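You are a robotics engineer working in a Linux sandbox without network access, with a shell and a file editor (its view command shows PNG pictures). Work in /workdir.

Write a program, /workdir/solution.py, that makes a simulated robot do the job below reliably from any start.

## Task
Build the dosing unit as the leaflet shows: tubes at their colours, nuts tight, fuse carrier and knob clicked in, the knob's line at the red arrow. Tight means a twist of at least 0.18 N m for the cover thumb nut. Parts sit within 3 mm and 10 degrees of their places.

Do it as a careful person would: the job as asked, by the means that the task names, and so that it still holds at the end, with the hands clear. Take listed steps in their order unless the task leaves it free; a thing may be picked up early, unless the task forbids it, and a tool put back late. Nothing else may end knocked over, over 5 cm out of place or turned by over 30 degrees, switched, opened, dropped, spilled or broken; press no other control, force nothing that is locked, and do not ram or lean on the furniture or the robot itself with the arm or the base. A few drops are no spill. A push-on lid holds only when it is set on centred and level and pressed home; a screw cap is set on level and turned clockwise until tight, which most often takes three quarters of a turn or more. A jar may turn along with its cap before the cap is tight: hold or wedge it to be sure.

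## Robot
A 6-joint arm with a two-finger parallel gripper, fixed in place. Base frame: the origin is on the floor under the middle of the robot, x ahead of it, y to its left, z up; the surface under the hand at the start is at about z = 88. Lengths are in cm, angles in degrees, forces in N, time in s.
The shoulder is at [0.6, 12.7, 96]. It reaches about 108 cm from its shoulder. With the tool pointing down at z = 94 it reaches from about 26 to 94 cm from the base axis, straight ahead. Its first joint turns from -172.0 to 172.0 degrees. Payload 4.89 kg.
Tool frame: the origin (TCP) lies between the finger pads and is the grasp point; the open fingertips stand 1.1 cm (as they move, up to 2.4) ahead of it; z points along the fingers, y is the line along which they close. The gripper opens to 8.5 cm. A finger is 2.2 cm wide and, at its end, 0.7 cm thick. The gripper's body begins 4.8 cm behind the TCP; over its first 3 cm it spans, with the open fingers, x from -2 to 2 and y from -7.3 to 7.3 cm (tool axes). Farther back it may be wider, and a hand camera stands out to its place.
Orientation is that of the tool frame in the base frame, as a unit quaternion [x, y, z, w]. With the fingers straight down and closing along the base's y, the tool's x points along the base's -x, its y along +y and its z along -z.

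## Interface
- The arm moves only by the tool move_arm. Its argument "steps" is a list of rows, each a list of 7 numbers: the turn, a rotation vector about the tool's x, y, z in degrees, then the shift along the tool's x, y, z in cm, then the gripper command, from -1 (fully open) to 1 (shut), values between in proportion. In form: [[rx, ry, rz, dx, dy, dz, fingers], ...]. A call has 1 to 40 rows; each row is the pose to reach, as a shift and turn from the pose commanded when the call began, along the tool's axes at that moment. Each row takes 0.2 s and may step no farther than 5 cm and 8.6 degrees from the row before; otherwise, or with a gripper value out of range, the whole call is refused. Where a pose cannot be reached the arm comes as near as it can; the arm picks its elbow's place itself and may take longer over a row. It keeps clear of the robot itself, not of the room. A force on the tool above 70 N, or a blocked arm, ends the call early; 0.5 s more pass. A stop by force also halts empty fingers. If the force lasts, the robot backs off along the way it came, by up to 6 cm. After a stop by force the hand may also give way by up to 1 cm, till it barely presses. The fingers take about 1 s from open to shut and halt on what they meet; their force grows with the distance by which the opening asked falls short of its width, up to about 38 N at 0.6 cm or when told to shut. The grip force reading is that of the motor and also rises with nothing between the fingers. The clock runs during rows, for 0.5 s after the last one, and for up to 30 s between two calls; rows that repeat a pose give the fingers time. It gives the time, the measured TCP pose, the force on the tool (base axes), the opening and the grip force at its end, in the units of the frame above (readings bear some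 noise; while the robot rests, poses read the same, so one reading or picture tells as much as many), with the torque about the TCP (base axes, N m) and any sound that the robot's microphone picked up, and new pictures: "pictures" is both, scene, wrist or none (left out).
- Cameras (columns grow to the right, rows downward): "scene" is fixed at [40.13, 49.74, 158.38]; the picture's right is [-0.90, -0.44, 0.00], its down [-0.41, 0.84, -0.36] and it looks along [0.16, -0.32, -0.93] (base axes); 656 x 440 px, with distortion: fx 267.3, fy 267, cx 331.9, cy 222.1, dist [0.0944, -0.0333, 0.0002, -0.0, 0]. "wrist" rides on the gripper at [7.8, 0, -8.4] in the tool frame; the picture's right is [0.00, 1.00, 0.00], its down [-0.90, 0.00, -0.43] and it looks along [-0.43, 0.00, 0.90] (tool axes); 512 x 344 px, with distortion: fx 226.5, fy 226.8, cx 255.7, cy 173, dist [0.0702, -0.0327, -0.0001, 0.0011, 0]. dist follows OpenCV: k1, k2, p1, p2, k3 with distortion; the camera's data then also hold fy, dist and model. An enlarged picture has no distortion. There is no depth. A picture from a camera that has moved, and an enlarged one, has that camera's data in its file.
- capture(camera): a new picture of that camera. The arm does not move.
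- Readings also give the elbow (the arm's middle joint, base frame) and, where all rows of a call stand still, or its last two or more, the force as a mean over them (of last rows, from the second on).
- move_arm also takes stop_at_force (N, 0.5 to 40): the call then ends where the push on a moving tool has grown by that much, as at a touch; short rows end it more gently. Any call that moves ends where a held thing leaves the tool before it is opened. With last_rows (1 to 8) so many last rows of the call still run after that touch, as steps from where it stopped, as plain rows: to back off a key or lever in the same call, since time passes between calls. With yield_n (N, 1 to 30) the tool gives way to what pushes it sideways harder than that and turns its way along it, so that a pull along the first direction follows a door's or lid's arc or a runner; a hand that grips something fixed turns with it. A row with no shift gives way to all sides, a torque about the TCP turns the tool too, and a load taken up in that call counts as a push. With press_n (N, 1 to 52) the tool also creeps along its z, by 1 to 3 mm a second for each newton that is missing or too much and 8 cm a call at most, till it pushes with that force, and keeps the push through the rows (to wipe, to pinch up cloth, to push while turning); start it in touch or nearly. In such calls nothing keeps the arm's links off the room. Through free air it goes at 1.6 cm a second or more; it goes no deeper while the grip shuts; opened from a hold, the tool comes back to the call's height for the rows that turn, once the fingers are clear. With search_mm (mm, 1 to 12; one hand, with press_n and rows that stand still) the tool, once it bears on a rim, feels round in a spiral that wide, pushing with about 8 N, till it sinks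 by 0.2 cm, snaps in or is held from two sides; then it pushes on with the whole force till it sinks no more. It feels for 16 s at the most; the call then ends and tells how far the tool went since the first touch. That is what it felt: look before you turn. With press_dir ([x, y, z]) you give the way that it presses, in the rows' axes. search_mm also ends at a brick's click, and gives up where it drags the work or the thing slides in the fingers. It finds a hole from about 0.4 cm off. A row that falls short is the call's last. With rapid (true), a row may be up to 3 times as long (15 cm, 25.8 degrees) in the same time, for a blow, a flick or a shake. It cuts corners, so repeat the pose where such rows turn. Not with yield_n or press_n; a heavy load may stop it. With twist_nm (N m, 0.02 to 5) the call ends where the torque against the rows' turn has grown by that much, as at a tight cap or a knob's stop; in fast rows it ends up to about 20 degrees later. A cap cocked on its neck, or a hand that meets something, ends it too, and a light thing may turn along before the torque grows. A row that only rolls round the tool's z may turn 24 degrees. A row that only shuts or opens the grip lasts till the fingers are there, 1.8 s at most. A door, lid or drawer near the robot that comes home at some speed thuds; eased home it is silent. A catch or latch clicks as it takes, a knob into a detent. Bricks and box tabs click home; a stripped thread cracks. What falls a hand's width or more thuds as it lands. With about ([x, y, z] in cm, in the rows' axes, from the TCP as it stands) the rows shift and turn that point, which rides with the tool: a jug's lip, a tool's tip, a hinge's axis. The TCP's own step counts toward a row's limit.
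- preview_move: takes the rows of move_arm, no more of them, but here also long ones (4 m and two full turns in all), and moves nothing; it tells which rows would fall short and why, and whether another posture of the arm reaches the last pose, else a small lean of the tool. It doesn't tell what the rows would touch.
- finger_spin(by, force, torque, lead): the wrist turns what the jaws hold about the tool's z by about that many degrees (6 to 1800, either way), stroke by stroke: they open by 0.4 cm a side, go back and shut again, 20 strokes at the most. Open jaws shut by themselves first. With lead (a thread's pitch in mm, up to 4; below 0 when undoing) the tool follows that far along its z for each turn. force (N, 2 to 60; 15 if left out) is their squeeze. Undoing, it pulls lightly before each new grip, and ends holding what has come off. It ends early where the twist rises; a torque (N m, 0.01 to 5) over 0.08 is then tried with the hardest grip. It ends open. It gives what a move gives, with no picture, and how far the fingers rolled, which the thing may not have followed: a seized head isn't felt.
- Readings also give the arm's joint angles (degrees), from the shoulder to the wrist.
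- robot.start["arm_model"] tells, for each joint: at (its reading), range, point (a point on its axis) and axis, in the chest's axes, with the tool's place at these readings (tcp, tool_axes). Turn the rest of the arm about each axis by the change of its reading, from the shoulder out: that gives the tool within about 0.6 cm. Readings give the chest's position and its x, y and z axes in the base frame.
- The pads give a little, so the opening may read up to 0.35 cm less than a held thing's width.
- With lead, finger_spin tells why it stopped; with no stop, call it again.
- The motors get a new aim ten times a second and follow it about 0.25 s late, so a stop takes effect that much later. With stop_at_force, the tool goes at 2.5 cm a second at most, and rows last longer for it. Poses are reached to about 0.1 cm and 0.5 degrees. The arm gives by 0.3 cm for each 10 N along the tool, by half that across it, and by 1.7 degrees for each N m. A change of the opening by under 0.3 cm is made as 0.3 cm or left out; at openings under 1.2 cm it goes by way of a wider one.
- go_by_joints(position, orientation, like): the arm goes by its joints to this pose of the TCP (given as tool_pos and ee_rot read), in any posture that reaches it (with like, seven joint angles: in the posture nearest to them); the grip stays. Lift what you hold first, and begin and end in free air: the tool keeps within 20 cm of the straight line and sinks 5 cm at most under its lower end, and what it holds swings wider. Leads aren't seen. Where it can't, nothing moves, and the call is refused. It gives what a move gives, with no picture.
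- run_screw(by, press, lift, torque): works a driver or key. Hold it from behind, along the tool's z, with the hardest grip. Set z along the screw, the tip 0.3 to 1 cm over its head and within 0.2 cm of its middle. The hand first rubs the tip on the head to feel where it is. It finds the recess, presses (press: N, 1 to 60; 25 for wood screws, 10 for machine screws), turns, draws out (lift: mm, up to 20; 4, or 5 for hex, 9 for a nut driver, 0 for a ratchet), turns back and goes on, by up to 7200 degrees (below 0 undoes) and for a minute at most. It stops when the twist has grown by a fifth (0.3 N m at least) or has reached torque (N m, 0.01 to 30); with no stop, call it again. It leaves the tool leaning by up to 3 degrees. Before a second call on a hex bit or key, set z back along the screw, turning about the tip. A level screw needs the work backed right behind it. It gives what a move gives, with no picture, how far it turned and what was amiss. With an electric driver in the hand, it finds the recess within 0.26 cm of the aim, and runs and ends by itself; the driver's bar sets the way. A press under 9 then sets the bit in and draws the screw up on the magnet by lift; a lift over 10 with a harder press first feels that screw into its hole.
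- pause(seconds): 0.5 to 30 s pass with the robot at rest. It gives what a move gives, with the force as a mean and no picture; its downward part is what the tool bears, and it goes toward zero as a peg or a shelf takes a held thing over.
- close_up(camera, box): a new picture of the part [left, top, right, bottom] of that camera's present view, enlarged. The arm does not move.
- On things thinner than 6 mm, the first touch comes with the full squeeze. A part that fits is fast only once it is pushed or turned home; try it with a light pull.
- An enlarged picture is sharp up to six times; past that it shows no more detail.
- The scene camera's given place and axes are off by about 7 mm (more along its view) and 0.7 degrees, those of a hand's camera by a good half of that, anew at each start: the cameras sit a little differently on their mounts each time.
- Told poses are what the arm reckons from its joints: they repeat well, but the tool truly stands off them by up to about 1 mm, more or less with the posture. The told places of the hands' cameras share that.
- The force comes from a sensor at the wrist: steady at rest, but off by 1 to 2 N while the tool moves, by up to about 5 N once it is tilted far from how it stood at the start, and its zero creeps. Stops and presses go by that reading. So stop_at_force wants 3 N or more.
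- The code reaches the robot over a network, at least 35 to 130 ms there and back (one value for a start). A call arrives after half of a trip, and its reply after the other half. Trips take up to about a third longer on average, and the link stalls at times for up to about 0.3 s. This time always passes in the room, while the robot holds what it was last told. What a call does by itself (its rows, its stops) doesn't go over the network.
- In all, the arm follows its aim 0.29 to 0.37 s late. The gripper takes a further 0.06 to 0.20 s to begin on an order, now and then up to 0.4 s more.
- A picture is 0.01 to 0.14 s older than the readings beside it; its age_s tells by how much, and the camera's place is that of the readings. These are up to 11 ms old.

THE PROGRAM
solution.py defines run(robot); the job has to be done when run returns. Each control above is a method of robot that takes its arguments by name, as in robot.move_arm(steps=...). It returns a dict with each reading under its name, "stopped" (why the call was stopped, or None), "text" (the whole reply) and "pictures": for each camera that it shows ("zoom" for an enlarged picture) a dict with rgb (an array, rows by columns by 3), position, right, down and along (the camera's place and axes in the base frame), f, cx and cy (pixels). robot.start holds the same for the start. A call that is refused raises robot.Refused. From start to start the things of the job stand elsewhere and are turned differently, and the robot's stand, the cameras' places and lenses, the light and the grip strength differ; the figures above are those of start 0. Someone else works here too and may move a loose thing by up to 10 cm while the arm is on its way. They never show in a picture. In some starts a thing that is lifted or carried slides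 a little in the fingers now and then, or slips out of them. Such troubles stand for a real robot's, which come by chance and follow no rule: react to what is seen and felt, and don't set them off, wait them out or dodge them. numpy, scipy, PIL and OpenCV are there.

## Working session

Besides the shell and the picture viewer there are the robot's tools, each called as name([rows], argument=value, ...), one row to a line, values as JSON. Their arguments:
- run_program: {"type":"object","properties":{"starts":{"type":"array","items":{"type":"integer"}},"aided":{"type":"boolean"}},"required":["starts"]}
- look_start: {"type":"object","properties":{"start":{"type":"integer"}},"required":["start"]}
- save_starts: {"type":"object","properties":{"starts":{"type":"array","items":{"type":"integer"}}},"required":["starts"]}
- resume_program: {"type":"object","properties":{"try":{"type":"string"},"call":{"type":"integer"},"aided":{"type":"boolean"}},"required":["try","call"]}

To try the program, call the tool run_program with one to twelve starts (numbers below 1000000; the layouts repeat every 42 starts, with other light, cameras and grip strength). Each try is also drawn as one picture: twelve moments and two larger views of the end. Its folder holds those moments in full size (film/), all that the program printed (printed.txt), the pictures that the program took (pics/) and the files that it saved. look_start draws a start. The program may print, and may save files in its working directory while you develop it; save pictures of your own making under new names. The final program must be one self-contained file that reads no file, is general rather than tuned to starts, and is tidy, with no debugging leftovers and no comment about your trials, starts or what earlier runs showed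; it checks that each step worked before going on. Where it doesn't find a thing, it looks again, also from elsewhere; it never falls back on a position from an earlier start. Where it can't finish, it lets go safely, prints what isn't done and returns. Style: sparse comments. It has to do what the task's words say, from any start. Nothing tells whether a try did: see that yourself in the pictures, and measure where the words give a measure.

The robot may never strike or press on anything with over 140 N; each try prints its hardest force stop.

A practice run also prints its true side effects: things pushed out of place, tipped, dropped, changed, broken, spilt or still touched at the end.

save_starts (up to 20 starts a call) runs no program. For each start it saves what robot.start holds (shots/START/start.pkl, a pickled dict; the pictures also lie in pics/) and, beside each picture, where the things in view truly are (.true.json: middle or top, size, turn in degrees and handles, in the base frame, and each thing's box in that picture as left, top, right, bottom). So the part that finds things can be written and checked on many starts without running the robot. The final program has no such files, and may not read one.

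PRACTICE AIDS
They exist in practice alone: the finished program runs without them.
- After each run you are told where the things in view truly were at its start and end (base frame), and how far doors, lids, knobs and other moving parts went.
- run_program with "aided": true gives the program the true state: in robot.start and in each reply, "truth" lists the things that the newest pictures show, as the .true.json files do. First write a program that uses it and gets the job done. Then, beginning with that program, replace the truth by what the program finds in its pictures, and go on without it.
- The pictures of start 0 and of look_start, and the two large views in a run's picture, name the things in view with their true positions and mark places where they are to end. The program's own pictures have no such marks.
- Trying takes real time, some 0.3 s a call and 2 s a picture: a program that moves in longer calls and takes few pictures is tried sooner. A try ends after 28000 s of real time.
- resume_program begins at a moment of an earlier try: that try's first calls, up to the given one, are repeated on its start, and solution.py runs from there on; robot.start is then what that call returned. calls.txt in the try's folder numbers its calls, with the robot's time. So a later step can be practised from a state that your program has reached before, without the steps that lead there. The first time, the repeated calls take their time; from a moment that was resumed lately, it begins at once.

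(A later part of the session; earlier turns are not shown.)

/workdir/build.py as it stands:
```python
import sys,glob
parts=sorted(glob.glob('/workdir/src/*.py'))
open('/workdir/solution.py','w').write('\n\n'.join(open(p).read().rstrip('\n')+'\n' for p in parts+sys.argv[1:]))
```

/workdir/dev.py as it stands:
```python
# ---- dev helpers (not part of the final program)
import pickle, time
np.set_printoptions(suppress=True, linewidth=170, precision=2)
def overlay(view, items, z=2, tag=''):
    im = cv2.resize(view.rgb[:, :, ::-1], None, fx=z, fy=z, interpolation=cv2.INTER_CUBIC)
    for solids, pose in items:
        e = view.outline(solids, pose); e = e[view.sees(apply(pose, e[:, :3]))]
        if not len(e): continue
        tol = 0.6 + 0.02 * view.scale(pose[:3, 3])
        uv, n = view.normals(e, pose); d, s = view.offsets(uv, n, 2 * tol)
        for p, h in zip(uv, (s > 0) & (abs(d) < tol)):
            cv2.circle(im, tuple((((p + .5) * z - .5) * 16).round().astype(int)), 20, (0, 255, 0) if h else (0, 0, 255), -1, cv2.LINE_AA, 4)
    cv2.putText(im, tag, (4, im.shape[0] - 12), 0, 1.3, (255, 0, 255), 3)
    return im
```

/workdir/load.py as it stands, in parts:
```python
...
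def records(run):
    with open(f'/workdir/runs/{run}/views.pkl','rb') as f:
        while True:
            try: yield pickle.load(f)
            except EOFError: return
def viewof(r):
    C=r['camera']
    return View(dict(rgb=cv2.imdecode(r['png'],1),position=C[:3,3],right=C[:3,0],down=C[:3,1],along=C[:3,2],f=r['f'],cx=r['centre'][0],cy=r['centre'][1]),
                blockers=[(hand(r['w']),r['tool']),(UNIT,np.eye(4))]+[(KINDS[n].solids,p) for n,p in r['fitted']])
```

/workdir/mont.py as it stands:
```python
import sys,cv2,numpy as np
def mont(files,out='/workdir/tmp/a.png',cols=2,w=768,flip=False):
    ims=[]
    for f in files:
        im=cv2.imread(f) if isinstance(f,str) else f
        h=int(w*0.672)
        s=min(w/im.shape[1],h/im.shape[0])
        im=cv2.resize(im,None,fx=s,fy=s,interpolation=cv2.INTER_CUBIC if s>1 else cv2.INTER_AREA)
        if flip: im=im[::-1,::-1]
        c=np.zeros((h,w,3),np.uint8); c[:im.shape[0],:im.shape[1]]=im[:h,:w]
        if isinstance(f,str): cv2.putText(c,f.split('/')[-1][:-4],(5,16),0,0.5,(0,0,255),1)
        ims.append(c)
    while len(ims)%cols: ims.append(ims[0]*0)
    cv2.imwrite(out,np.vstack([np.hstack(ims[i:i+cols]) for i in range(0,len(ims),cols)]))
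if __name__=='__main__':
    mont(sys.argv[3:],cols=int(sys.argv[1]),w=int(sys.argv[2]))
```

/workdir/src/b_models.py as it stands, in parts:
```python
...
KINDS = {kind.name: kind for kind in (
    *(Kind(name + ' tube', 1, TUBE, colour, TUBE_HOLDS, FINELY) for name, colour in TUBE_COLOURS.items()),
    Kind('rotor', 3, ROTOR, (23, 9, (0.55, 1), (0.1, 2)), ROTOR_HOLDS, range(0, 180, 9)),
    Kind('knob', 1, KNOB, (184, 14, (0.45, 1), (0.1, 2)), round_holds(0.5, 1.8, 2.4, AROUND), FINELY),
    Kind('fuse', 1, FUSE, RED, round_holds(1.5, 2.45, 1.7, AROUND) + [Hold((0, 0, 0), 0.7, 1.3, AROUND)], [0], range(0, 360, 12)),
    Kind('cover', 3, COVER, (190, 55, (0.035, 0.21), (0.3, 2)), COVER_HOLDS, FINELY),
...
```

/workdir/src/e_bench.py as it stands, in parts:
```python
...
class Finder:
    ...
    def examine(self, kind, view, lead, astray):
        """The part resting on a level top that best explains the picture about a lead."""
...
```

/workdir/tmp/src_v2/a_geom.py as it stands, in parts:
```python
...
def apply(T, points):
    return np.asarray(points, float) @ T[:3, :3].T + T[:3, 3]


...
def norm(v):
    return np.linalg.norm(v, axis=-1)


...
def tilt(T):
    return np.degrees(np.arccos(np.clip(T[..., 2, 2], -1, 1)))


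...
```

View /workdir/start0/pics/000_scene.png

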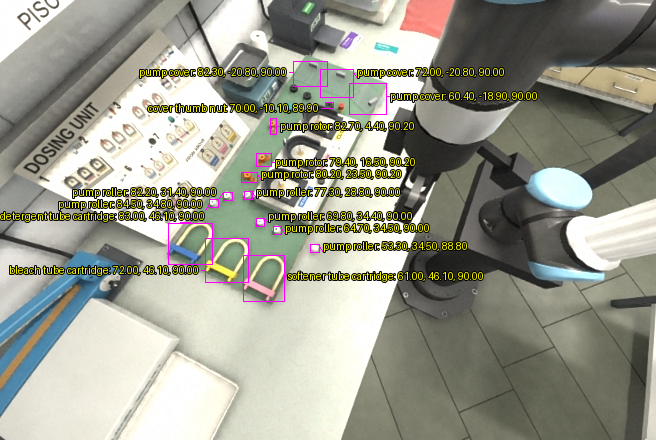

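```bash
cd /workdir && export OMP_NUM_THREADS=1 OPENBLAS_NUM_THREADS=1; cat > tmp/t8.py <<'EOF'
exec(open('/workdir/load.py').read())
n=0;bad=0;tt=0
for run in sys.argv[1:]:
  for r in records(run):
    if not r['tag'].startswith('ex_'): continue
    k=KINDS[r['kind']]; old=float(r['tag'].split()[-1])
    if not k.flat and r['n']%3: continue
    v=viewof(r); F=Finder(r['white']); t=time.time()
    p=F.examine(k,v,r['lead'],False); tt+=time.time()-t; n+=1
    d=norm(p.at-apply(r['pose'],k.middle))
    if (abs(p.support-old)>.06 or d>.15) and max(old,p.support)>.5: bad+=1; print(run,r['n'],k.name,old,round(p.support,2),round(d,2),p.at.round(1),f't{tilt(p.pose):.0f} was t{tilt(r["pose"]):.0f}')
print(n,bad,tt)
EOF
(python3 tmp/t4.py > tmp/o4.txt 2>&1 & python3 tmp/t8.py 017_start6 017_start8 016_start2 > tmp/o8.txt 2>&1; wait); cat tmp/o4.txt; cat tmp/o8.txt; ls runs | tail -20
```

```text
2 cover [ 17.  -33.9  -4.5] yaw180 t0 w3 c7.2 y0t10 False 2s
5 rotor [ 9.1  5.3 -3.4] yaw111 t0 w1.6 c4.7 y-69t10 True 0s
6 cover [ 17.9 -34.2  -4.5] yaw177 t0 w3 c7.2 y-3t10 False 1s
7 cover [ 19.8 -33.2  -4.7] yaw23 t11 w1.2 c5.8 y-67t28 True 0s
8 cover [ 19.7 -33.8  -4.7] yaw104 t11 w1.2 c17.4 y-166t49 False 1s
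9 rotor [ 9.7 -9.4 -3.4] yaw-75 t0 w1.6 c4.7 y105t10 True 0s
12 cover [ 19.3 -33.6  -4.6] yaw28 t11 w1.2 c13.3 y118t41 False 1s
13 rotor [ 8.8 14.  -3.4] yaw89 t0 w4.1 c7.1 y-1t0 False 4s
16 rotor [ 8.4 12.4 -3.4] yaw-75 t0 w4.1 c7.7 y15t10 False 3s
17 cover [ 20.  -31.6  -4.6] yaw-16 t11 w3 c7.4 y-16t3 False 1s
20 rotor [ 9.  -8.2 -3.4] yaw-88 t0 w4.1 c6.2 y2t0 False 2s
21 rotor [ 8.9 -2.  -3.4] yaw-112 t0 w4.1 c7.4 y-22t10 False 3s
21 cover [ 16.4 -34.   -4.5] yaw123 t0 w3 c10.4 y-57t30 False 1s
22 cover [ 19.1 -37.7  -4.5] yaw112 t0 w3 c8.4 y-68t10 False 1s
23 cover [ 19.1 -34.2  -4.5] yaw44 t11 w1.2 c5.1 y-46t24 True 0s
24 rotor [ 8.7 -2.3 -3.4] yaw83 t0 w4.1 c7.1 y-7t0 False 2s
25 rotor [ 9.5  2.4 -3.4] yaw-70 t0 w1.6 c4.9 y-70t30 True 0s
26 cover [ 20.1 -35.5  -4.6] yaw58 t11 w1.2 c12.4 y148t36 False 1s
27 cover [ 20.2 -33.   -4.7] yaw-18 t10 w3 c11.9 y162t35 False 1s
31 cover [ 19.  -33.   -4.5] yaw172 t0 w3 c8.1 y-8t10 False 1s
36 cover [ 20.3 -32.5  -4.7] yaw6 t12 w3 c9.4 y6t18 False 1s
37 rotor [ 8.9 -6.5 -3.4] yaw103 t0 w4.1 c6.2 y13t0 False 3s
41 cover [ 20.4 -34.2  -4.8] yaw-42 t9 w3 c10.7 y-42t24 False 1s
017_start6 72 roller 0.68 0.58 0.01 [ -9.4 -53.2  -5.1] t90 was t90
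017_start8 81 cover 0.68 0.86 0.19 [ 19.6 -33.8  -4.7] t13 was t11
017_start8 240 roller 0.77 0 9.29 [0.  0.  1.2] t0 was t90
017_start8 389 cover 0.84 0.72 0.38 [ 19.9 -33.7  -4.9] t12 was t13
016_start2 300 roller 0.51 0.04 3.19 [ 19.2 -22.2  -3.9] t90 was t90
016_start2 880 pink tube 0.56 0.56 0.2 [-14.9  19.6  -4.4] t10 was t10
016_start2 908 pink tube 0.62 0.52 0.69 [-14.8  19.7  -4.4] t11 was t3
338 7 173.43387508392334
012_start46
012_start52
012_start54
012_start65
012_start76
013_start18
013_start39
014_start1
014_start18
014_start39
014_start7
015_start39
016_start2
016_start3
016_start4
016_start5
017_start6
017_start8
018_start3
019_start0
```

```bash
cd /workdir && sed -i 's/^SKIP_TURN = .*/SKIP_TURN = True/; s/^DROP_P = .*/DROP_P = 0.0/' hooks.py && python3 build.py dev.py hooks.py && cat seg.sh
```

```text
#!/bin/bash
# seg.sh run from to : log lines between calls
awk -v a=$2 -v b=$3 '/^  #/{n=substr($1,2)+0} n>=a && n<=b' runs/$1/log.txt | sed -e 's/the force on the tool changed by as much as was asked/F/' -e 's/ ([0-9]*s)//' -e 's/  */ /g' | cut -c1-${4:-170}
```

run_program(starts=[8,26], aided=true)

```text
start 8: the program ran to its end; ended at 3186 s after 1396 calls; force stops 0; side effects: none; picture: runs/020_start8/film.png
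truly, at the start (base frame, cm): pump rotor middle [51.9, 74.4, 90.2], turned -58.0 degrees; pump roller middle [39.8, 42.9, 88.8], turned -102.0 degrees; pump roller middle [61.4, 61.0, 90.0], turned 18.0 degrees; detergent tube cartridge middle [40.2, 84.2, 90.0], turned -135.0 degrees; pump cover middle [63.1, 17.0, 89.5], turned -155.0 degrees; pump rotor middle [59.6, 66.4, 90.2], turned 138.0 degrees; pump roller middle [49.2, 69.3, 90.0], turned -8.0 degrees; pump roller middle [53.0, 63.5, 90.0], turned -30.0 degrees; softener tube cartridge middle [21.5, 58.5, 88.8], turned 37.0 degrees; pump cover middle [83.9, 24.1, 90.0], turned -50.0 degrees; pump rotor middle [69.6, 48.2, 90.2], turned -42.0 degrees; pump roller middle [45.3, 78.1, 90.0], turned 9.0 degrees; pump roller middle [44.9, 70.5, 90.0], turned -55.0 degrees; bleach tube cartridge middle [32.5, 76.4, 90.0], turned -135.0 degrees; pump cover middle [91.8, 39.8, 89.9], turned 59.0 degrees; cover thumb nut middle [73.0, 36.6, 89.9], turned -45.0 degrees
truly, at the end (base frame, cm): pump rotor middle [54.1, 49.8, 95.1], turned -45.0 degrees; pump roller middle [44.5, 56.9, 95.3], turned -99.0 degrees; pump roller middle [47.0, 59.4, 95.3], turned 169.0 degrees; detergent tube cartridge middle [44.7, 57.1, 95.6], turned -45.0 degrees; pump cover middle [54.6, 50.4, 97.4], turned -45.0 degrees; pump rotor middle [45.8, 58.2, 95.1], turned 134.0 degrees; pump roller middle [52.8, 48.6, 95.3], turned -10.0 degrees; pump roller middle [63.6, 42.7, 95.3], turned -44.0 degrees; softener tube cartridge middle [14.1, 60.2, 88.8], turned 45.0 degrees; pump cover middle [46.3, 58.7, 97.4], turned -45.0 degrees; pump rotor middle [62.4, 41.5, 95.1], turned -45.0 degrees; pump roller middle [39.2, 35.0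, 88.8], turned 20.0 degrees; pump roller middle [55.4, 51.1, 95.3], turned -70.0 degrees; bleach tube cartridge middle [61.4, 40.4, 95.6], turned -45.0 degrees; pump cover middle [91.9, 39.9, 89.9], turned 60.0 degrees; cover thumb nut middle [57.3, 53.1, 98.2], turned -22.0 degrees
                                                                                                                                                                                                                                                                                                                                                                                                                                                                                                                                                                                                                                                                                                                                                                                                                                                                                                                                                                                                                                                                                                                                                                                                                                                                                                                                                                                                                                                                                                                                                                                                                                                                                                                                                                                                                                                                                                                                                                                                                                                                                                                                                                                                   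                                                                                                                                                                                                                                                                                                                                                                                      DONE 20 35

start 26: the program ran to its end; ended at 853 s after 451 calls; force stops 0; side effects: none; picture: runs/020_start26/film.png
truly, at the start (base frame, cm): pump rotor middle [82.6, 0.2, 90.2], turned 55.0 degrees; pump roller middle [53.7, 2.7, 88.8], turned 20.0 degrees; pump roller middle [76.5, -3.7, 90.0], turned -88.0 degrees; detergent tube cartridge middle [83.0, 16.1, 90.0], turned -180.0 degrees; pump cover middle [59.9, -58.8, 89.9], turned 64.0 degrees; pump rotor middle [79.1, -16.7, 90.2], turned 3.0 degrees; pump roller middle [78.6, -11.3, 90.0], turned 56.0 degrees; pump roller middle [77.4, -7.7, 90.0], turned -103.0 degrees; softener tube cartridge middle [51.5, 12.2, 88.8], turned -5.0 degrees; pump cover middle [75.3, -53.4, 90.0], turned 105.0 degrees; pump rotor middle [85.0, -25.8, 90.2], turned 61.0 degrees; pump roller middle [75.5, 6.7, 90.0], turned 90.0 degrees; pump roller middle [67.6, 3.9, 90.0], turned 132.0 degrees; bleach tube cartridge middle [72.0, 16.1, 90.0], turned -180.0 degrees; pump cover middle [88.5, -53.5, 89.9], turned -32.0 degrees; cover thumb nut middle [70.5, -41.0, 89.9], turned 22.0 degrees
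truly, at the end (base frame, cm): pump rotor middle [68.5, -18.0, 95.1], turned 90.0 degrees; pump roller middle [66.7, -6.2, 95.3], turned 14.0 degrees; pump roller middle [66.7, -29.8, 95.3], turned -71.0 degrees; detergent tube cartridge middle [67.0, -6.2, 95.6], turned -90.0 degrees; pump cover middle [69.2, -18.0, 97.4], turned -90.0 degrees; pump rotor middle [68.5, -29.8, 95.1], turned -89.0 degrees; pump roller middle [70.2, -18.0, 95.3], turned -79.0 degrees; pump roller middle [70.2, -29.7, 95.3], turned -116.0 degrees; softener tube cartridge middle [66.9, -18.0, 95.6], turned -90.0 degrees; pump cover middle [69.2, -6.2, 97.4], turned -90.0 degrees; pump rotor middle [68.5, -6.2, 95.1], turned 90.0 degrees; pump roller middle [70.3, -6.2, 95.3], turned 71.0 degrees; pump roller middle [66.7, -18.0, 95.3], turned 87.0 degrees; bleach tube cartridge middle [67.0, -29.8, 95.6], turned -90.0 degrees; pump cover middle [69.2, -29.8, 97.4], turned -90.0 degrees; cover thumb nut middle [73.1, -18.0, 98.2], turned 32.0 degrees
                                                                                                                                                                                                                                                                                                                                                                                                                                                                                                                                                                                                                                                                                                                                                                                                                                                                                                                                                                                                                                                                                                                                                                                                                                                                                                                                                                                                      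                                                                                                                                                                                                                                                                                                                                                                                                                                                                                                                                                                                                                                                                                                                                                                                                                                                                                                                                                                                                                                                                                                                                                                                    DONE 20 3
```

```bash
cd /workdir; tail -1 runs/020_start26/log.txt | cut -c1-600; tail -1 runs/020_start8/log.txt | cut -c1-3000; grep -n "=====" runs/020_start8/log.txt | cut -c1-120
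```

```text
END DONE 20 ['200:roller: the fingers did not close on it', '205:roller: it is no longer there', '256:pink tube slid 0.4/-1'] real 1612 cpu 162
END DONE 20 ['358:roller: it did not go on', '392:roller: it did not go on', '426:roller: it did not go on', '460:roller: it did not go on', '494:roller: it did not go on', '528:roller: it did not go on', '562:roller: it did not go on', '596:roller: it did not go on', '630:roller: it did not go on', '664:roller: it did not go on', '698:roller: it did not go on', '732:roller: it did not go on', '766:roller: it did not go on', '800:roller: it did not go on', '834:roller: it did not go on', '868:roller: it did not go on', '875:STUCK the roller did not go on', '1086:STUCK the pink tube did not go on', '1145:cover: there was no room to take it', '1154:cover: there was no room to take it', '1163:cover: there was no room to take it', '1172:cover: there was no room to take it', '1181:cover: there was no room to take it', '1190:cover: there was no room to take it', '1199:cover: there was no room to take it', '1208:cover: there was no room to take it', '1217:cover: there was no room to take it', '1226:cover: there was no room to take it', '1237:cover: there was no room to take it', '1246:cover: there was no room to take it', '1257:cover: there was no room to take it', '1266:cover: there was no room to take it', '1275:cover: there was no room to take it', '1284:cover: there was no room to take it', '1290:STUCK the cover did not go on'] real 6082 cpu 1218
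86:===== rotor [ 0.   11.8   0.06] call 97 real 174 cpu 59
107:===== rotor [0.   0.   0.06] call 112 real 219 cpu 62
129:===== rotor [  0.   -11.8    0.06] call 128 real 271 cpu 66
151:===== roller [ 1.8  11.79  0.41] call 144 real 333 cpu 70
173:===== roller [-1.8  11.81  0.41] call 160 real 400 cpu 75
195:===== roller [-1.8   0.01  0.41] call 176 real 455 cpu 80
217:===== roller [ 1.8  -0.01  0.41] call 192 real 516 cpu 84
239:===== roller [  1.8  -11.81   0.41] call 208 real 573 cpu 88
268:===== roller [ -1.8  -11.79   0.41] call 229 real 651 cpu 92
1196:===== blue tube [ 0.  11.8  0.8] call 877 real 2933 cpu 347
1218:===== pink tube [0.  0.  0.8] call 893 real 2993 cpu 351
1478:===== yellow tube [  0.  -11.8   0.8] call 1088 real 3727 cpu 541
1507:===== cover [ 0.  11.8  2.6] call 1109 real 3808 cpu 546
1529:===== cover [0.  0.  2.6] call 1125 real 3866 cpu 552
1551:===== cover [  0.  -11.8   2.6] call 1141 real 3920 cpu 556
1772:===== nut [ 4.56 11.8   2.9 ] call 1292 real 5648 cpu 1180
1793:===== nut [4.56 0.   2.9 ] call 1307 real 5702 cpu 1183
1815:===== nut [  4.56 -11.8    2.9 ] call 1323 real 5758 cpu 1187
1837:===== knob [-9.4 -5.9  0.2] call 1339 real 5812 cpu 1190
1860:===== fuse [-9.4  5.9  0. ] call 1356 real 5885 cpu 1194
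```

```bash
cd /workdir && sed -n 1,86p runs/020_start8/log.txt | grep -v "^  #" | cut -c1-130; ./seg.sh 020_start8 229 362 | grep -v "^ #" | cut -c1-140 | head -120
```

```text
study (('blue', 'pink', 'yellow'), np.float64(-1.877985534098766e-15)) [54.1  49.82 94.06  0.   -0.   44.9 ]
glance 20 ['blue tube', 'pink tube', 'yellow tube', 'rotor', 'knob', 'fuse', 'cover', 'nut', 'roller']
examine 21 rotor [14.9  7.6 -3.4] [15.64  7.82 -4.8 ] yaw3.3 tilt0.0 0.79
examine 22 rotor [14.9 18.6 -3.4] [15.83 18.91 -4.8 ] yaw166.7 tilt0.0 0.83
examine 23 knob [ 18.5 -12.3  -3.7] [ 18.3  -12.61  -4.8 ] yaw79.1 tilt0.0 0.95
examine 24 nut [ 13.8 -22.8  -3.9] [ 14.31 -23.45  -4.8 ] yaw5.2 tilt0.0 0.91
examine 25 nut [  8.2 -22.1  -3.9] [  8.33 -22.07  -4.81] yaw-0.1 tilt0.0 0.93
examine 26 nut [ 20.7 -36.8  -5.1] [ 19.3  -35.19  -4.8 ] yaw-5.0 tilt0.0 0.12
examine 27 roller [13.   2.7 -3.6] [13.05  2.72 -4.83] yaw-0.1 tilt0.0 0.97
examine 28 roller [13.8 26.1 -3.6] [13.86 26.26 -4.83] yaw-0.2 tilt0.0 0.97
examine 29 roller [20.4  4.8 -2.9]  0.00
examine 30 roller [20.4  9.5 -3. ]  0.00
glance 32 ['blue tube', 'pink tube', 'yellow tube', 'rotor', 'fuse', 'cover', 'nut', 'roller']
examine 33 blue tube [14.1 37.5 -3.6] [14.51 32.57 -4.8 ] yaw-90.1 tilt0.2 0.87
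examine 34 rotor [  9.5 -11.5  -3.5] [  9.8  -12.08  -4.8 ] yaw3.1 tilt0.1 0.83
examine 35 cover [ 9.5 27.4 -4.5] [ 9.45 27.06 -4.69] yaw-137.1 tilt1.2 0.09
examine 36 roller [ 8.9 10.4 -3.6] [ 8.9  10.44 -4.82] yaw0.1 tilt0.0 0.96
examine 37 roller [10.2 17.2 -3.6] [10.32 17.25 -4.83] yaw0.1 tilt0.0 0.96
examine 38 roller [ 8.  21.1 -3.6] [ 8.11 21.17 -4.83] yaw0.9 tilt0.0 0.99
glance 40 ['pink tube', 'yellow tube', 'fuse', 'cover', 'nut', 'roller']
examine 41 yellow tube [ 3.1 37.8 -3.6] [ 3.46 32.53 -4.78] yaw-89.8 tilt1.1 0.94
examine 42 nut [12.6  4.6 -3.9] [12.76  4.44 -4.8 ] yaw1.5 tilt0.0 0.15
examine 43 nut [ 8.7 12.5 -3.9] [ 8.67 12.1  -4.8 ] yaw5.2 tilt0.0 0.14
glance 45 ['pink tube', 'fuse', 'cover', 'nut', 'roller']
examine 46 pink tube [-15.5  25.2  -4.8] [-16.71  30.75  -5.79] yaw81.6 tilt0.5 0.57
examine 47 cover [ 5.8 24.7 -4.5] [ 6.49 24.71 -4.9 ] yaw-179.9 tilt1.3 0.11
examine 48 nut [12.1  4.6 -3.9] [12.16  4.51 -4.8 ] yaw4.2 tilt0.0 0.18
examine 49 nut [ 7.2 22.2 -3.9]  0.00
examine 50 nut [ 3.1 31.9 -3.9]  0.00
examine 51 roller [20.4 23.7 -3.5]  0.00
examine 52 roller [12.  26.5 -3.6] [14.53 26.05 -3.9 ] yaw-13.5 tilt90.0 0.60
glance 54 ['pink tube', 'fuse', 'cover', 'nut', 'roller']
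examine 55 pink tube [-17.8  25.4  -4.8] [-16.65  30.64  -6.08] yaw81.7 tilt1.3 0.82
examine 56 roller [-15.1   5.1  -4.8] [-15.02   5.18  -6.03] yaw-1.8 tilt0.0 0.89
examine 57 roller [-15.4   7.2  -4.8] [-14.7    4.57  -5.1 ] yaw-73.1 tilt90.0 0.25
examine 58 roller [-15.   55.3  -2.7]  0.00
glance 60 ['fuse', 'cover', 'nut', 'roller']
examine 61 fuse [ -7.9 -29.4  -2.8] [ -6.63 -32.42  -3.96] yaw-79.4 tilt90.0 0.83
examine 62 cover [-16.4 -29.7  -5.7] [-16.42 -29.17  -5.51] yaw-110.5 tilt8.9 0.66
glance 64 ['cover', 'nut', 'roller']
examine 65 cover [  2.7 -39.3  -4.5] [  2.34 -39.31  -4.99] yaw-4.7 tilt0.4 0.80
examine 66 nut [  3.  -23.1  -3.9] [  3.99 -22.85  -4.8 ] yaw-2.8 tilt0.0 0.87
examine 67 roller [-14.8 -27.2  -4.8] [-15.7  -26.35  -6.03] yaw0.0 tilt0.0 0.17
examine 68 roller [ -3.6 -51.5  -4.8] [ -3.32 -53.87  -5.1 ] yaw-85.3 tilt90.0 0.23
examine 69 roller [-10.1 -52.1  -4.8] [ -7.97 -53.02  -5.1 ] yaw-7.5 tilt90.0 0.27
examine 70 roller [ -3.8 -40.9  -4.8] [ -3.61 -39.99  -5.1 ] yaw85.8 tilt90.0 0.22
examine 71 roller [-16.9 -26.6  -4.8] [-15.86 -25.38  -5.1 ] yaw69.7 tilt90.0 0.30
examine 72 roller [ -0.3 -38.3  -3.6] [  0.18 -39.23  -3.9 ] yaw-89.9 tilt90.0 0.31
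glance 74 ['cover', 'roller']
examine 75 roller [-12.5 -27.2  -4.8] [-11.6 -27.3  -5.1] yaw-8.8 tilt90.0 0.24
examine 76 roller [  4.2 -55.7  -4.8] [  5.29 -54.27  -5.1 ] yaw82.2 tilt90.0 0.23
examine 77 roller [ -9.2 -52.4  -4.8] [ -8.22 -53.05  -5.1 ] yaw5.2 tilt90.0 0.57
examine 78 roller [ -2.7 -51.7  -4.8] [ -2.52 -53.72  -5.1 ] yaw-84.6 tilt90.0 0.19
examine 79 roller [ 21.1 -20.3  -3.9]  0.00
examine 80 roller [ 16.  -45.1  -1.6]  0.00
examine 81 roller [  5.1 -49.2  -4.8] [  7.41 -50.28  -5.1 ] yaw-8.5 tilt90.0 0.18
glance 83 ['cover', 'roller']
examine 84 cover [ 13.7 -49.   -2.3]  0.00
examine 85 cover [ 20.7 -33.7  -5.7] [ 19.7  -34.47  -5.06] yaw103.8 tilt12.9 0.86
examine 86 roller [  4.9 -55.8  -4.8] [  5.48 -54.36  -5.1 ] yaw81.8 tilt90.0 0.27
examine 87 roller [  5.7 -49.5  -4.8] [  6.18 -49.37  -5.1 ] yaw82.1 tilt90.0 0.22
examine 88 roller [ -2.2 -51.8  -4.8] [ -1.33 -52.15  -5.1 ] yaw1.9 tilt90.0 0.21
examine 89 roller [ 18.7 -36.9  -3.6] [ 20.36 -36.94  -6.03] yaw-1.3 tilt0.0 0.26
examine 90 roller [ 21.1 -16.7  -2.9]  0.00
examine 91 roller [  5.5 -54.2  -4.8] [  5.52 -54.36  -5.1 ] yaw75.7 tilt90.0 0.22
examine 92 roller [ 14.8 -52.9  -1.4]  0.00
glance 94 ['roller']
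examine 95 roller [ 21.  -13.4  -3.2]  0.00
examine 96 roller [ 21.  -17.6  -3.2]  0.00
examine 97 roller [ 21.1 -21.5  -3.9]  0.00
===== rotor [ 0.   11.8   0.06] call 97 real 174 cpu 59
glance 231 ['roller']
examine 232 roller [ 21.1 -14.4 -3.2] 0.00
anyhow 232 roller [ 19.05 -15.63 -2.2 ] yaw89.9 tilt39.5 0.53
examine 233 roller [ 21. -16.5 -3.4] 0.00
anyhow 233 roller 0.00
examine 234 roller [ 19. -35.2 -3.6] [ 21.79 -38.31 -5.1 ] yaw-48.0 tilt90.0 0.17
anyhow 234 roller [ 20.67 -37.06 -5.5 ] yaw31.2 tilt36.2 0.64
examine 235 roller [ 21. -21.2 -3.5] 0.00
anyhow 235 roller 0.00
examine 236 roller [ -5.3 -14.8 2. ] [ -4.52 -15.05 0.9 ] yaw0.0 tilt90.0 0.48
anyhow 236 roller [ -6.11 -14.83 1.78] yaw179.6 tilt85.2 0.54
examine 237 roller [-5.3 2. 2. ] [-4.53 2.96 0.9 ] yaw-0.0 tilt90.0 0.50
anyhow 237 roller [-6.1 2.29 1.64] yaw-179.5 tilt84.9 0.42
examine 238 roller [-5.3 -8.8 2. ] [-4.52 -8.54 0.9 ] yaw-0.0 tilt90.0 0.49
anyhow 238 roller [-6.12 -8.74 1.8 ] yaw-179.6 tilt85.2 0.60
examine 239 roller [-5.3 -4.2 2. ] [-4.52 -3.55 0.9 ] yaw0.2 tilt90.0 0.41
anyhow 239 roller [-4.4 -3.94 1.97] yaw3.4 tilt79.7 0.43
examine 240 roller [ 3.7 -16.2 1.2] [ 4.1 -15.28 0.9 ] yaw90.0 tilt90.0 0.19
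anyhow 240 roller [ 5.02 -16.69 -0.51] yaw-112.2 tilt33.7 0.09
examine 241 roller [ -3.3 -10.3 1.2] [ -1.91 -11.11 0.9 ] yaw-79.4 tilt90.0 0.16
anyhow 241 roller [ -2.77 -10.18 2.76] yaw0.3 tilt87.4 0.34
examine 242 roller [ 22.5 -14.5 4.2] 0.00
anyhow 242 roller [ 21.45 -14.22 4.46] yaw-49.6 tilt68.7 0.19
examine 243 roller [-5.6 3.8 2. ] [-5.24 3.79 -0.03] yaw1.2 tilt0.0 0.12
anyhow 243 roller [-4.67 4.12 2.32] yaw-42.9 tilt47.4 0.23
examine 244 roller [ 13.4 -39.2 -3.6] [ 14.95 -40.26 -3.9 ] yaw0.1 tilt90.0 0.24
anyhow 244 roller 0.00
examine 245 roller [ -7.5 -15.8 1.2] [ -6.16 -15.37 0.9 ] yaw0.2 tilt90.0 0.14
anyhow 245 roller 0.00
glance 247 ['roller']
examine 248 roller [-9.2 4.6 1.2] [-8.65 5.54 0.9 ] yaw10.6 tilt90.0 0.27
anyhow 248 roller [-9.34 4.69 2.46] yaw11.0 tilt49.9 0.33
examine 249 roller [-5. -4. 2.] [-4.58 -3.49 0.9 ] yaw-0.2 tilt90.0 0.33
anyhow 249 roller [-6.27 -3.62 1.39] yaw179.4 tilt88.3 0.54
examine 250 roller [ 21.1 -14.5 -3.1] 0.00
anyhow 250 roller [ 19.61 -14.8 -2.68] yaw89.9 tilt40.2 0.16
examine 251 roller [ -5.6 -14.6 2. ] [ -4.54 -15. 0.9 ] yaw0.3 tilt90.0 0.60
anyhow 251 roller [ -6.2 -14.87 1.25] yaw-180.0 tilt85.0 0.62
examine 252 roller [-5.4 2.2 2. ] [-4.54 3.02 0.9 ] yaw-0.0 tilt90.0 0.55
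anyhow 252 roller [-4.59 3. 0.95] yaw0.9 tilt89.7 0.38
examine 253 roller [ 21.1 -21.1 -3.7] 0.00
anyhow 253 roller 0.00
examine 254 roller [-5.6 -4. 2. ] [-4.27 -3.49 0.9 ] yaw-0.4 tilt90.0 0.41
anyhow 254 roller [-6.27 -3.72 1.69] yaw179.9 tilt85.3 0.60
examine 255 roller [-4.2 7.7 3.3] [-2.59 9.66 0.9 ] yaw0.4 tilt90.0 0.19
anyhow 255 roller 0.00
examine 256 roller [-5.3 7.3 1.2] [-4.53 8.07 0.9 ] yaw0.3 tilt90.0 0.31
anyhow 256 roller [-5.25 7.7 0.34] yaw-18.6 tilt24.2 0.29
examine 257 roller [ 1. -10.6 1.2] [ 2.09 -11.8 -0.03] yaw2.5 tilt0.0 0.89
examine 258 roller [ 2.1 -15.3 3.8] [ 3.95 -15.1 0.9 ] yaw89.8 tilt90.0 0.27
anyhow 258 roller [ 2.68 -15.81 1.81] yaw-163.3 tilt21.1 0.26
examine 259 roller [ -3.5 -13. 1.2] [ -2.59 -13.11 0.9 ] yaw0.6 tilt90.0 0.17
anyhow 259 roller [ -3.61 -12.3 2.36] yaw90.0 tilt77.0 0.56
examine 260 roller [ 21. -17.1 -3.5] 0.00
anyhow 260 roller [ 19.61 -15.65 -2.69] yaw90.0 tilt40.2 0.07
examine 261 roller [20.5 1.4 -3.2] 0.00
anyhow 261 roller 0.00
examine 262 roller [ -7.5 -15.6 1.2] [ -7.11 -15.97 -0.03] yaw3.9 tilt0.0 0.12
anyhow 262 roller 0.00
examine 263 roller [-3.3 0.6 1.2] [-2.59 1.19 0.9 ] yaw-0.0 tilt90.0 0.27
anyhow 263 roller [-3.12 2.38 -0.17] yaw-10.0 tilt46.6 0.16
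glance 265 ['roller']
examine 266 roller [ 4.8 -11.9 4.1] [ 4.62 -13.12 0.9 ] yaw-37.3 tilt90.0 0.26
anyhow 266 roller [ 4.11 -10.27 2.92] yaw180.0 tilt88.8 0.53
examine 267 roller [ 21. -17.6 -3.2] 0.00
anyhow 267 roller [ 19.88 -15.97 -1.15] yaw-113.0 tilt32.3 0.26
examine 268 roller [ 21.1 -20.6 -3.9] 0.00
anyhow 268 roller [ 21.02 -20.23 -3.74] yaw-89.5 tilt34.2 0.35
examine 269 roller [ 21. -13.7 -3.4] 0.00
anyhow 269 roller 0.00
examine 270 roller [ 21. -15.8 -3.4] 0.00
anyhow 270 roller [ 18.69 -15.79 -1.2 ] yaw90.0 tilt55.0 0.36
examine 271 roller [20.8 -3.4 -2.8] 0.00
anyhow 271 roller [18.29 -2.35 -3.38] yaw91.4 tilt57.7 0.61
examine 272 roller [ 15. -39.4 -3.6] [ 15.88 -41.57 -3.9 ] yaw-90.0 tilt90.0 0.19
anyhow 272 roller 0.00
examine 273 roller [ 20.3 -36.2 -4.8] [ 20.79 -36.14 -6.03] yaw-0.4 tilt0.0 0.08
anyhow 273 roller [ 22.8 -38.36 -6.43] yaw-106.2 tilt58.5 0.36
examine 274 roller [ 4.8 -16.3 1.2] [ 5.76 -16.34 0.9 ] yaw2.1 tilt90.0 0.34
anyhow 274 roller 0.00
examine 275 roller [ 4.7 -0.6 3.6] [ 4.34 0.66 -0.03] yaw0.7 tilt0.0 0.56
anyhow 275 roller [ 4.14 -0.88 1.6 ] yaw-180.0 tilt88.8 0.64
examine 276 roller [ 4.6 -10.2 1.2] [ 5.44 -9.47 0.9 ] yaw23.2 tilt90.0 0.42
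anyhow 276 roller [ 4.17 -8.37 0.02] yaw180.0 tilt88.8 0.57
glance 278 ['roller']
examine 279 roller [ 4.2 -55.6 -4.8] [ 5.15 -54.24 -5.1 ] yaw82.5 tilt90.0 0.27
anyhow 279 roller [ 5.08 -55.4 -5.04] yaw-150.4 tilt51.3 0.23
examine 280 roller [-12.7 -27.1 -4.8] [-11.75 -27.9 -5.1 ] yaw-12.1 tilt90.0 0.33
anyhow 280 roller [-12.5 -27.56 -5.74] yaw164.9 tilt12.0 0.32
examine 281 roller [ -9.2 -52.3 -4.8] [ -8.24 -52.94 -5.1 ] yaw5.1 tilt90.0 0.58
anyhow 281 roller [ -7.86 -52.93 -4.99] yaw-32.1 tilt64.2 0.26
examine 282 roller [ -2.7 -51.6 -4.8] [ -2.54 -53.65 -5.1 ] yaw-84.8 tilt90.0 0.21
anyhow 282 roller [ -2. -52.87 -6.92] yaw-17.4 tilt41.3 0.18
examine 283 roller [ 5.1 -49.3 -4.8] [ 7.41 -50.17 -5.1 ] yaw-4.2 tilt90.0 0.18
anyhow 283 roller 0.00
examine 284 roller [ 15.8 -45.1 -1.5] 0.00
anyhow 284 roller [ 15.6 -45.5 -2.06] yaw114.1 tilt31.9 0.27
examine 285 roller [ -3.8 -11.7 1.2] [ -2.75 -11.33 0.9 ] yaw0.0 tilt90.0 0.26
anyhow 285 roller [ -3.63 -13.75 2.05] yaw179.9 tilt42.2 0.51
examine 286 roller [ 21.1 -20.6 -3.8] 0.00
anyhow 286 roller [ 20.74 -20.19 -2.97] yaw61.8 tilt71.9 0.46
examine 287 roller [ -1.7 -12. 1.5] [ 0.37 -10.94 0.9 ] yaw13.0 tilt90.0 0.21
anyhow 287 roller [ -2.92 -14.47 2.7 ] yaw179.8 tilt42.1 0.62
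examine 288 roller [ 16. -38.3 -3.6] [ 17.64 -37.39 -3.9 ] yaw80.8 tilt90.0 0.38
anyhow 288 roller 0.00
examine 289 roller [ 17.8 -38.6 -3.6] [ 20.34 -37.87 -5.1 ] yaw80.2 tilt90.0 0.39
anyhow 289 roller 0.00
examine 290 roller [ 4.4 -54.4 -4.8] [ 5.27 -54.36 -5.1 ] yaw82.4 tilt90.0 0.24
anyhow 290 roller [ 6.05 -56.94 -6.6 ] yaw-77.2 tilt64.2 0.32
examine 291 roller [ 3.7 -17.6 0.6] [ 3.61 -16.1 0.9 ] yaw89.8 tilt90.0 0.23
anyhow 291 roller [ 3.61 -16.85 0.13] yaw-27.7 tilt34.0 0.19
examine 292 roller [ -8.2 -52.2 -4.8] [ -8.89 -54.34 -5.1 ] yaw-84.7 tilt90.0 0.26
anyhow 292 roller [ -8.28 -54.26 -6.61] yaw163.0 tilt40.5 0.38
examine 293 roller [ 9.3 -51. -2.1] [ 13.42 -54.11 -5.1 ] yaw0.1 tilt90.0 0.29
anyhow 293 roller 0.00
examine 294 roller [ -5.5 -16.4 1.2] [ -4.65 -15.51 0.9 ] yaw0.2 tilt90.0 0.31
anyhow 294 roller [ -6.6 -15.91 1.33] yaw180.0 tilt73.8 0.48
examine 295 roller [ 18.4 -44.7 1.3] 0.00
anyhow 295 roller 0.00
examine 296 roller [ -3.9 -13.8 1.2] [ -3.83 -12.97 -0.03] yaw-0.1 tilt0.0 0.15
```

```bash
cd /workdir && ./seg.sh 020_start8 208 229 | cut -c1-170; echo ...; ./seg.sh 020_start8 297 362 | grep -E "^(plan|hold|lowered|MISHAP|unit)| 0\.[89][0-9]$" | cut -c1-170
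```

```text
 #209 t321 steps=26 [ 8.86 10.48 8.27] y-165 l0 j164 F[0.1, -0.3, 0.5] M0.01 w4.83 g0.1 
 #210 t325 steps=3 stop_a=10 [ 8.9 10.44 2.29] y-165 l0 j163 F[0.0, -0.1, 0.3] M0.0 w4.83 g0.1 
examine 211 roller [ 8.9 10.4 -3.6] [ 8.91 10.38 -4.81] yaw-0.9 tilt0.0 0.98
plan 0.9 w1.78 [ 8.91 10.38 -3.58] yaw-166 lean0 tip [-0. -0. 0.69] -> [ 1.8 -11.81 0.41] yaw-15.0 tilt0.0
 #212 t327 steps=4 stop_a=10 [ 8.89 10.44 2.3 ] y-166 l0 j164 F[-0.6, 0.5, 0.9] M0.01 w2.83 g0.1 
 #213 t329 steps=1 stop_a=8 [ 8.9 10.36 -1.76] y-166 l0 j164 F[-0.3, -0.5, 0.3] M0.02 w2.83 g0.0 
 #214 t331 steps=3 [ 8.9 10.36 -1.74] y-166 l0 j164 F[-0.7, -0.4, 0.8] M0.02 w1.79 g40.5 
 #215 t332 steps=3 [ 8.9 10.38 2.33] y-166 l0 j164 F[-0.8, 0.1, -0.1] M0.01 w1.79 g40.6 
 #216 t335 steps=10 [ 1.74 -11.87 9.31] y-180 l0 j161 F[-1.2, 1.0, 0.3] M0.01 w1.79 g41.1 
 #217 t337 steps=2 stop_a=10 [ 1.72 -11.82 5.82] y-180 l0 j161 F[-0.2, 0.0, 0.4] M0.02 w1.79 g40.9 
hold 218 roller [-0.04 0.01 0. 0.01 2.66 0.18] 0.62
unit [0.02 0. 0. ] 0.83
 #219 t339 steps=1 [ 1.83 -11.76 5.86] y-180 l3 j161 F[-0.5, 0.0, 0.1] M0.02 w1.79 g40.5 
 #220 t341 steps=11 stop_a=6 [ 1.89 -11.84 5.11] y-180 l3 j161 F[-0.6, 0.0, 1.0] M0.03 w1.79 g40.3 stopped in row 6: F
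lowered 1.63
 #221 t342 steps=1 [ 1.98 -11.77 5.85] y-179 l3 j161 F[0.0, -0.4, -0.5] M-0.01 w1.79 g41.3 
 #222 t343 steps=2 [ 1.97 -11.76 5.84] y-179 l3 j161 F[0.1, -0.5, -0.2] M-0.01 w1.79 g41.1 
hold 223 roller [ 0.01 0.03 0. -0.2 -0.09 -0.28] 0.63
unit [ 0.05 -0.01 0. ] 0.89
 #224 t344 steps=1 [ 1.95 -11.77 5.93] y-180 l2 j161 F[-0.2, 0.3, 0.4] M-0.01 w1.79 g41.0 
 #225 t347 steps=11 stop_a=8 [ 1.94 -11.78 3.52] y-180 l2 j161 F[-0.3, -0.4, 0.8] M0.02 w1.79 g41.1 stopped in row 11: F
lowered 0.03
 #226 t349 steps=3 [ 1.94 -11.78 3.52] y-180 l2 j161 F[-0.4, -0.5, -0.2] M0.02 w2.37 g0.0 
 #227 t350 steps=3 [ 1.93 -11.82 7.47] y-180 l2 j161 F[-0.7, 0.3, -0.1] M-0.01 w2.37 g0.1 
 #228 t352 steps=1 [ 1.93 -11.82 7.52] y-180 l2 j161 F[-0.9, 0.0, -0.4] M-0.01 w8.51 g0.0 
unit [0.03 0.01 0. ] 0.83
seated 229 roller [-0. 0.02 0.1 -0.1 0.29 -3.7 ] 0.83
===== roller [ -1.8 -11.79 0.41] call 229 real 651 cpu 92
...
examine 331 roller [13.7 26.2 -3.6] [13.8 26.24 -4.83] yaw-0.8 tilt0.0 0.98
plan 7.3 w1.78 [13.8 26.24 -3.59] yaw-1 lean20 tip [-0.53 0. 0.94] -> [ -1.8 -11.79 0.41] yaw-165.0 tilt0.0
examine 333 roller [13.8 26.2 -3.6] [13.81 26.2 -4.8 ] yaw0.4 tilt0.0 0.99
plan 7.3 w1.78 [13.81 26.2 -3.57] yaw0 lean20 tip [-0.53 0. 0.94] -> [ -1.8 -11.79 0.41] yaw-165.0 tilt0.0
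hold 340 roller [-0. -0.05 0.02 0.03 2.28 -0.75] 0.69
unit [-0.06 0.02 -0.01] 0.87
lowered 1.09
hold 345 roller [-0.04 0.01 0.02 -0.04 1.46 -0.49] 0.73
unit [-0.05 0.02 0. ] 0.87
lowered 1.15
hold 350 roller [ 0.01 -0. -0.01 0.02 -1.14 0.05] 0.85
unit [-0.08 0.02 -0.02] 0.83
lowered 1.13
hold 355 roller [-0. -0.02 0.01 0.12 0.86 0.2 ] 0.76
unit [-0.04 0. -0. ] 0.86
lowered 1.12
MISHAP 358 it did not go on
hold 361 roller [ 0.04 0.02 -0.02 0.03 -1.77 -1.39] 0.7
```

```bash
cd /workdir && ./seg.sh 020_start8 339 348 | cut -c1-170; ./seg.sh 020_start8 359 470 | grep -E "^(plan|lowered)" | cut -c1-150; ls runs/020_start8 | grep -E "o03(4|5)"; python3 mont.py 2 700 runs/020_start8/o0340_hold_roller.jpg runs/020_start8/o0350_hold_roller.jpg runs/020_start8/o0229_seat_roller.jpg runs/020_start8/o0144_seat_rotor.jpg
```

```text
 #339 t518 steps=2 stop_a=10 [ -0.55 -11.4 6.03] y-165 l20 j150 F[-1.0, -1.0, 0.5] M0.02 w1.77 g41.1 
hold 340 roller [-0. -0.05 0.02 0.03 2.28 -0.75] 0.69
unit [-0.06 0.02 -0.01] 0.87
 #341 t520 steps=1 [ -0.4 -11.39 6.02] y-166 l22 j152 F[0.0, -1.1, 0.3] M-0.04 w1.77 g40.7 
 #342 t522 steps=11 stop_a=6 [ -0.36 -11.43 4.69] y-166 l22 j152 F[-0.1, -0.1, 1.2] M0.0 w1.77 g40.5 stopped in row 8: F
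lowered 1.09
 #343 t524 steps=2 [ -0.48 -11.44 5.99] y-165 l22 j152 F[0.6, 0.5, -0.4] M-0.04 w1.77 g40.6 
 #344 t525 steps=2 [ -0.33 -11.42 5.99] y-165 l22 j152 F[-0.1, -0.3, 0.1] M-0.02 w1.77 g40.8 
hold 345 roller [-0.04 0.01 0.02 -0.04 1.46 -0.49] 0.73
unit [-0.05 0.02 0. ] 0.87
 #346 t527 steps=1 [ -0.31 -11.43 5.97] y-166 l24 j153 F[0.6, -0.6, 0.2] M-0.07 w1.77 g40.9 
 #347 t529 steps=11 stop_a=8 [ -0.29 -11.41 4.72] y-166 l23 j153 F[-1.0, -0.1, 1.7] M0.03 w1.77 g40.7 stopped in row 8: F
lowered 1.15
 #348 t530 steps=2 [ -0.27 -11.4 5.95] y-167 l24 j153 F[0.1, 0.2, -0.4] M-0.02 w1.77 g41.3 
lowered 0.02
plan 7.0 w1.78 [-21. 0. -4.79] yaw0 lean20 tip [0.53 0. 0.94] -> [ -1.8 -11.79 0.41] yaw15.0 tilt0.0
plan 7.0 w1.78 [-20.98 0.04 -4.79] yaw15 lean20 tip [0.51 0.14 0.94] -> [ -1.8 -11.79 0.41] yaw0.0 tilt0.0
lowered 1.05
lowered 1.05
lowered 1.01
lowered 1.03
lowered -0.01
plan 7.0 w1.78 [-21. 0. -4.79] yaw15 lean20 tip [0.51 0.14 0.94] -> [ -1.8 -11.79 0.41] yaw0.0 tilt0.0
plan 7.0 w1.78 [-21.03 -0.02 -4.79] yaw14 lean20 tip [0.51 0.14 0.94] -> [ -1.8 -11.79 0.41] yaw0.0 tilt0.0
lowered 1.05
lowered 1.04
lowered 1.02
lowered 1.04
lowered -0.03
plan 7.0 w1.78 [-21. 0. -4.79] yaw15 lean20 tip [0.51 0.14 0.94] -> [ -1.8 -11.79 0.41] yaw0.0 tilt0.0
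plan 7.0 w1.78 [-20.96 -0.03 -4.79] yaw14 lean20 tip [0.51 0.14 0.94] -> [ -1.8 -11.79 0.41] yaw0.0 tilt0.0
lowered 1.07
lowered 1.06
lowered 1.1
lowered 1.05
lowered -0.01
plan 7.0 w1.78 [-21. 0. -4.79] yaw15 lean20 tip [0.51 0.14 0.94] -> [ -1.8 -11.79 0.41] yaw0.0 tilt0.0
plan 7.0 w1.78 [-21.1 -0.01 -4.8 ] yaw13 lean20 tip [0.51 0.14 0.94] -> [ -1.8 -11.79 0.41] yaw0.0 tilt0.0
o0340_hold_roller.jpg
o0345_hold_roller.jpg
o0350_hold_roller.jpg
o0355_hold_roller.jpg
```

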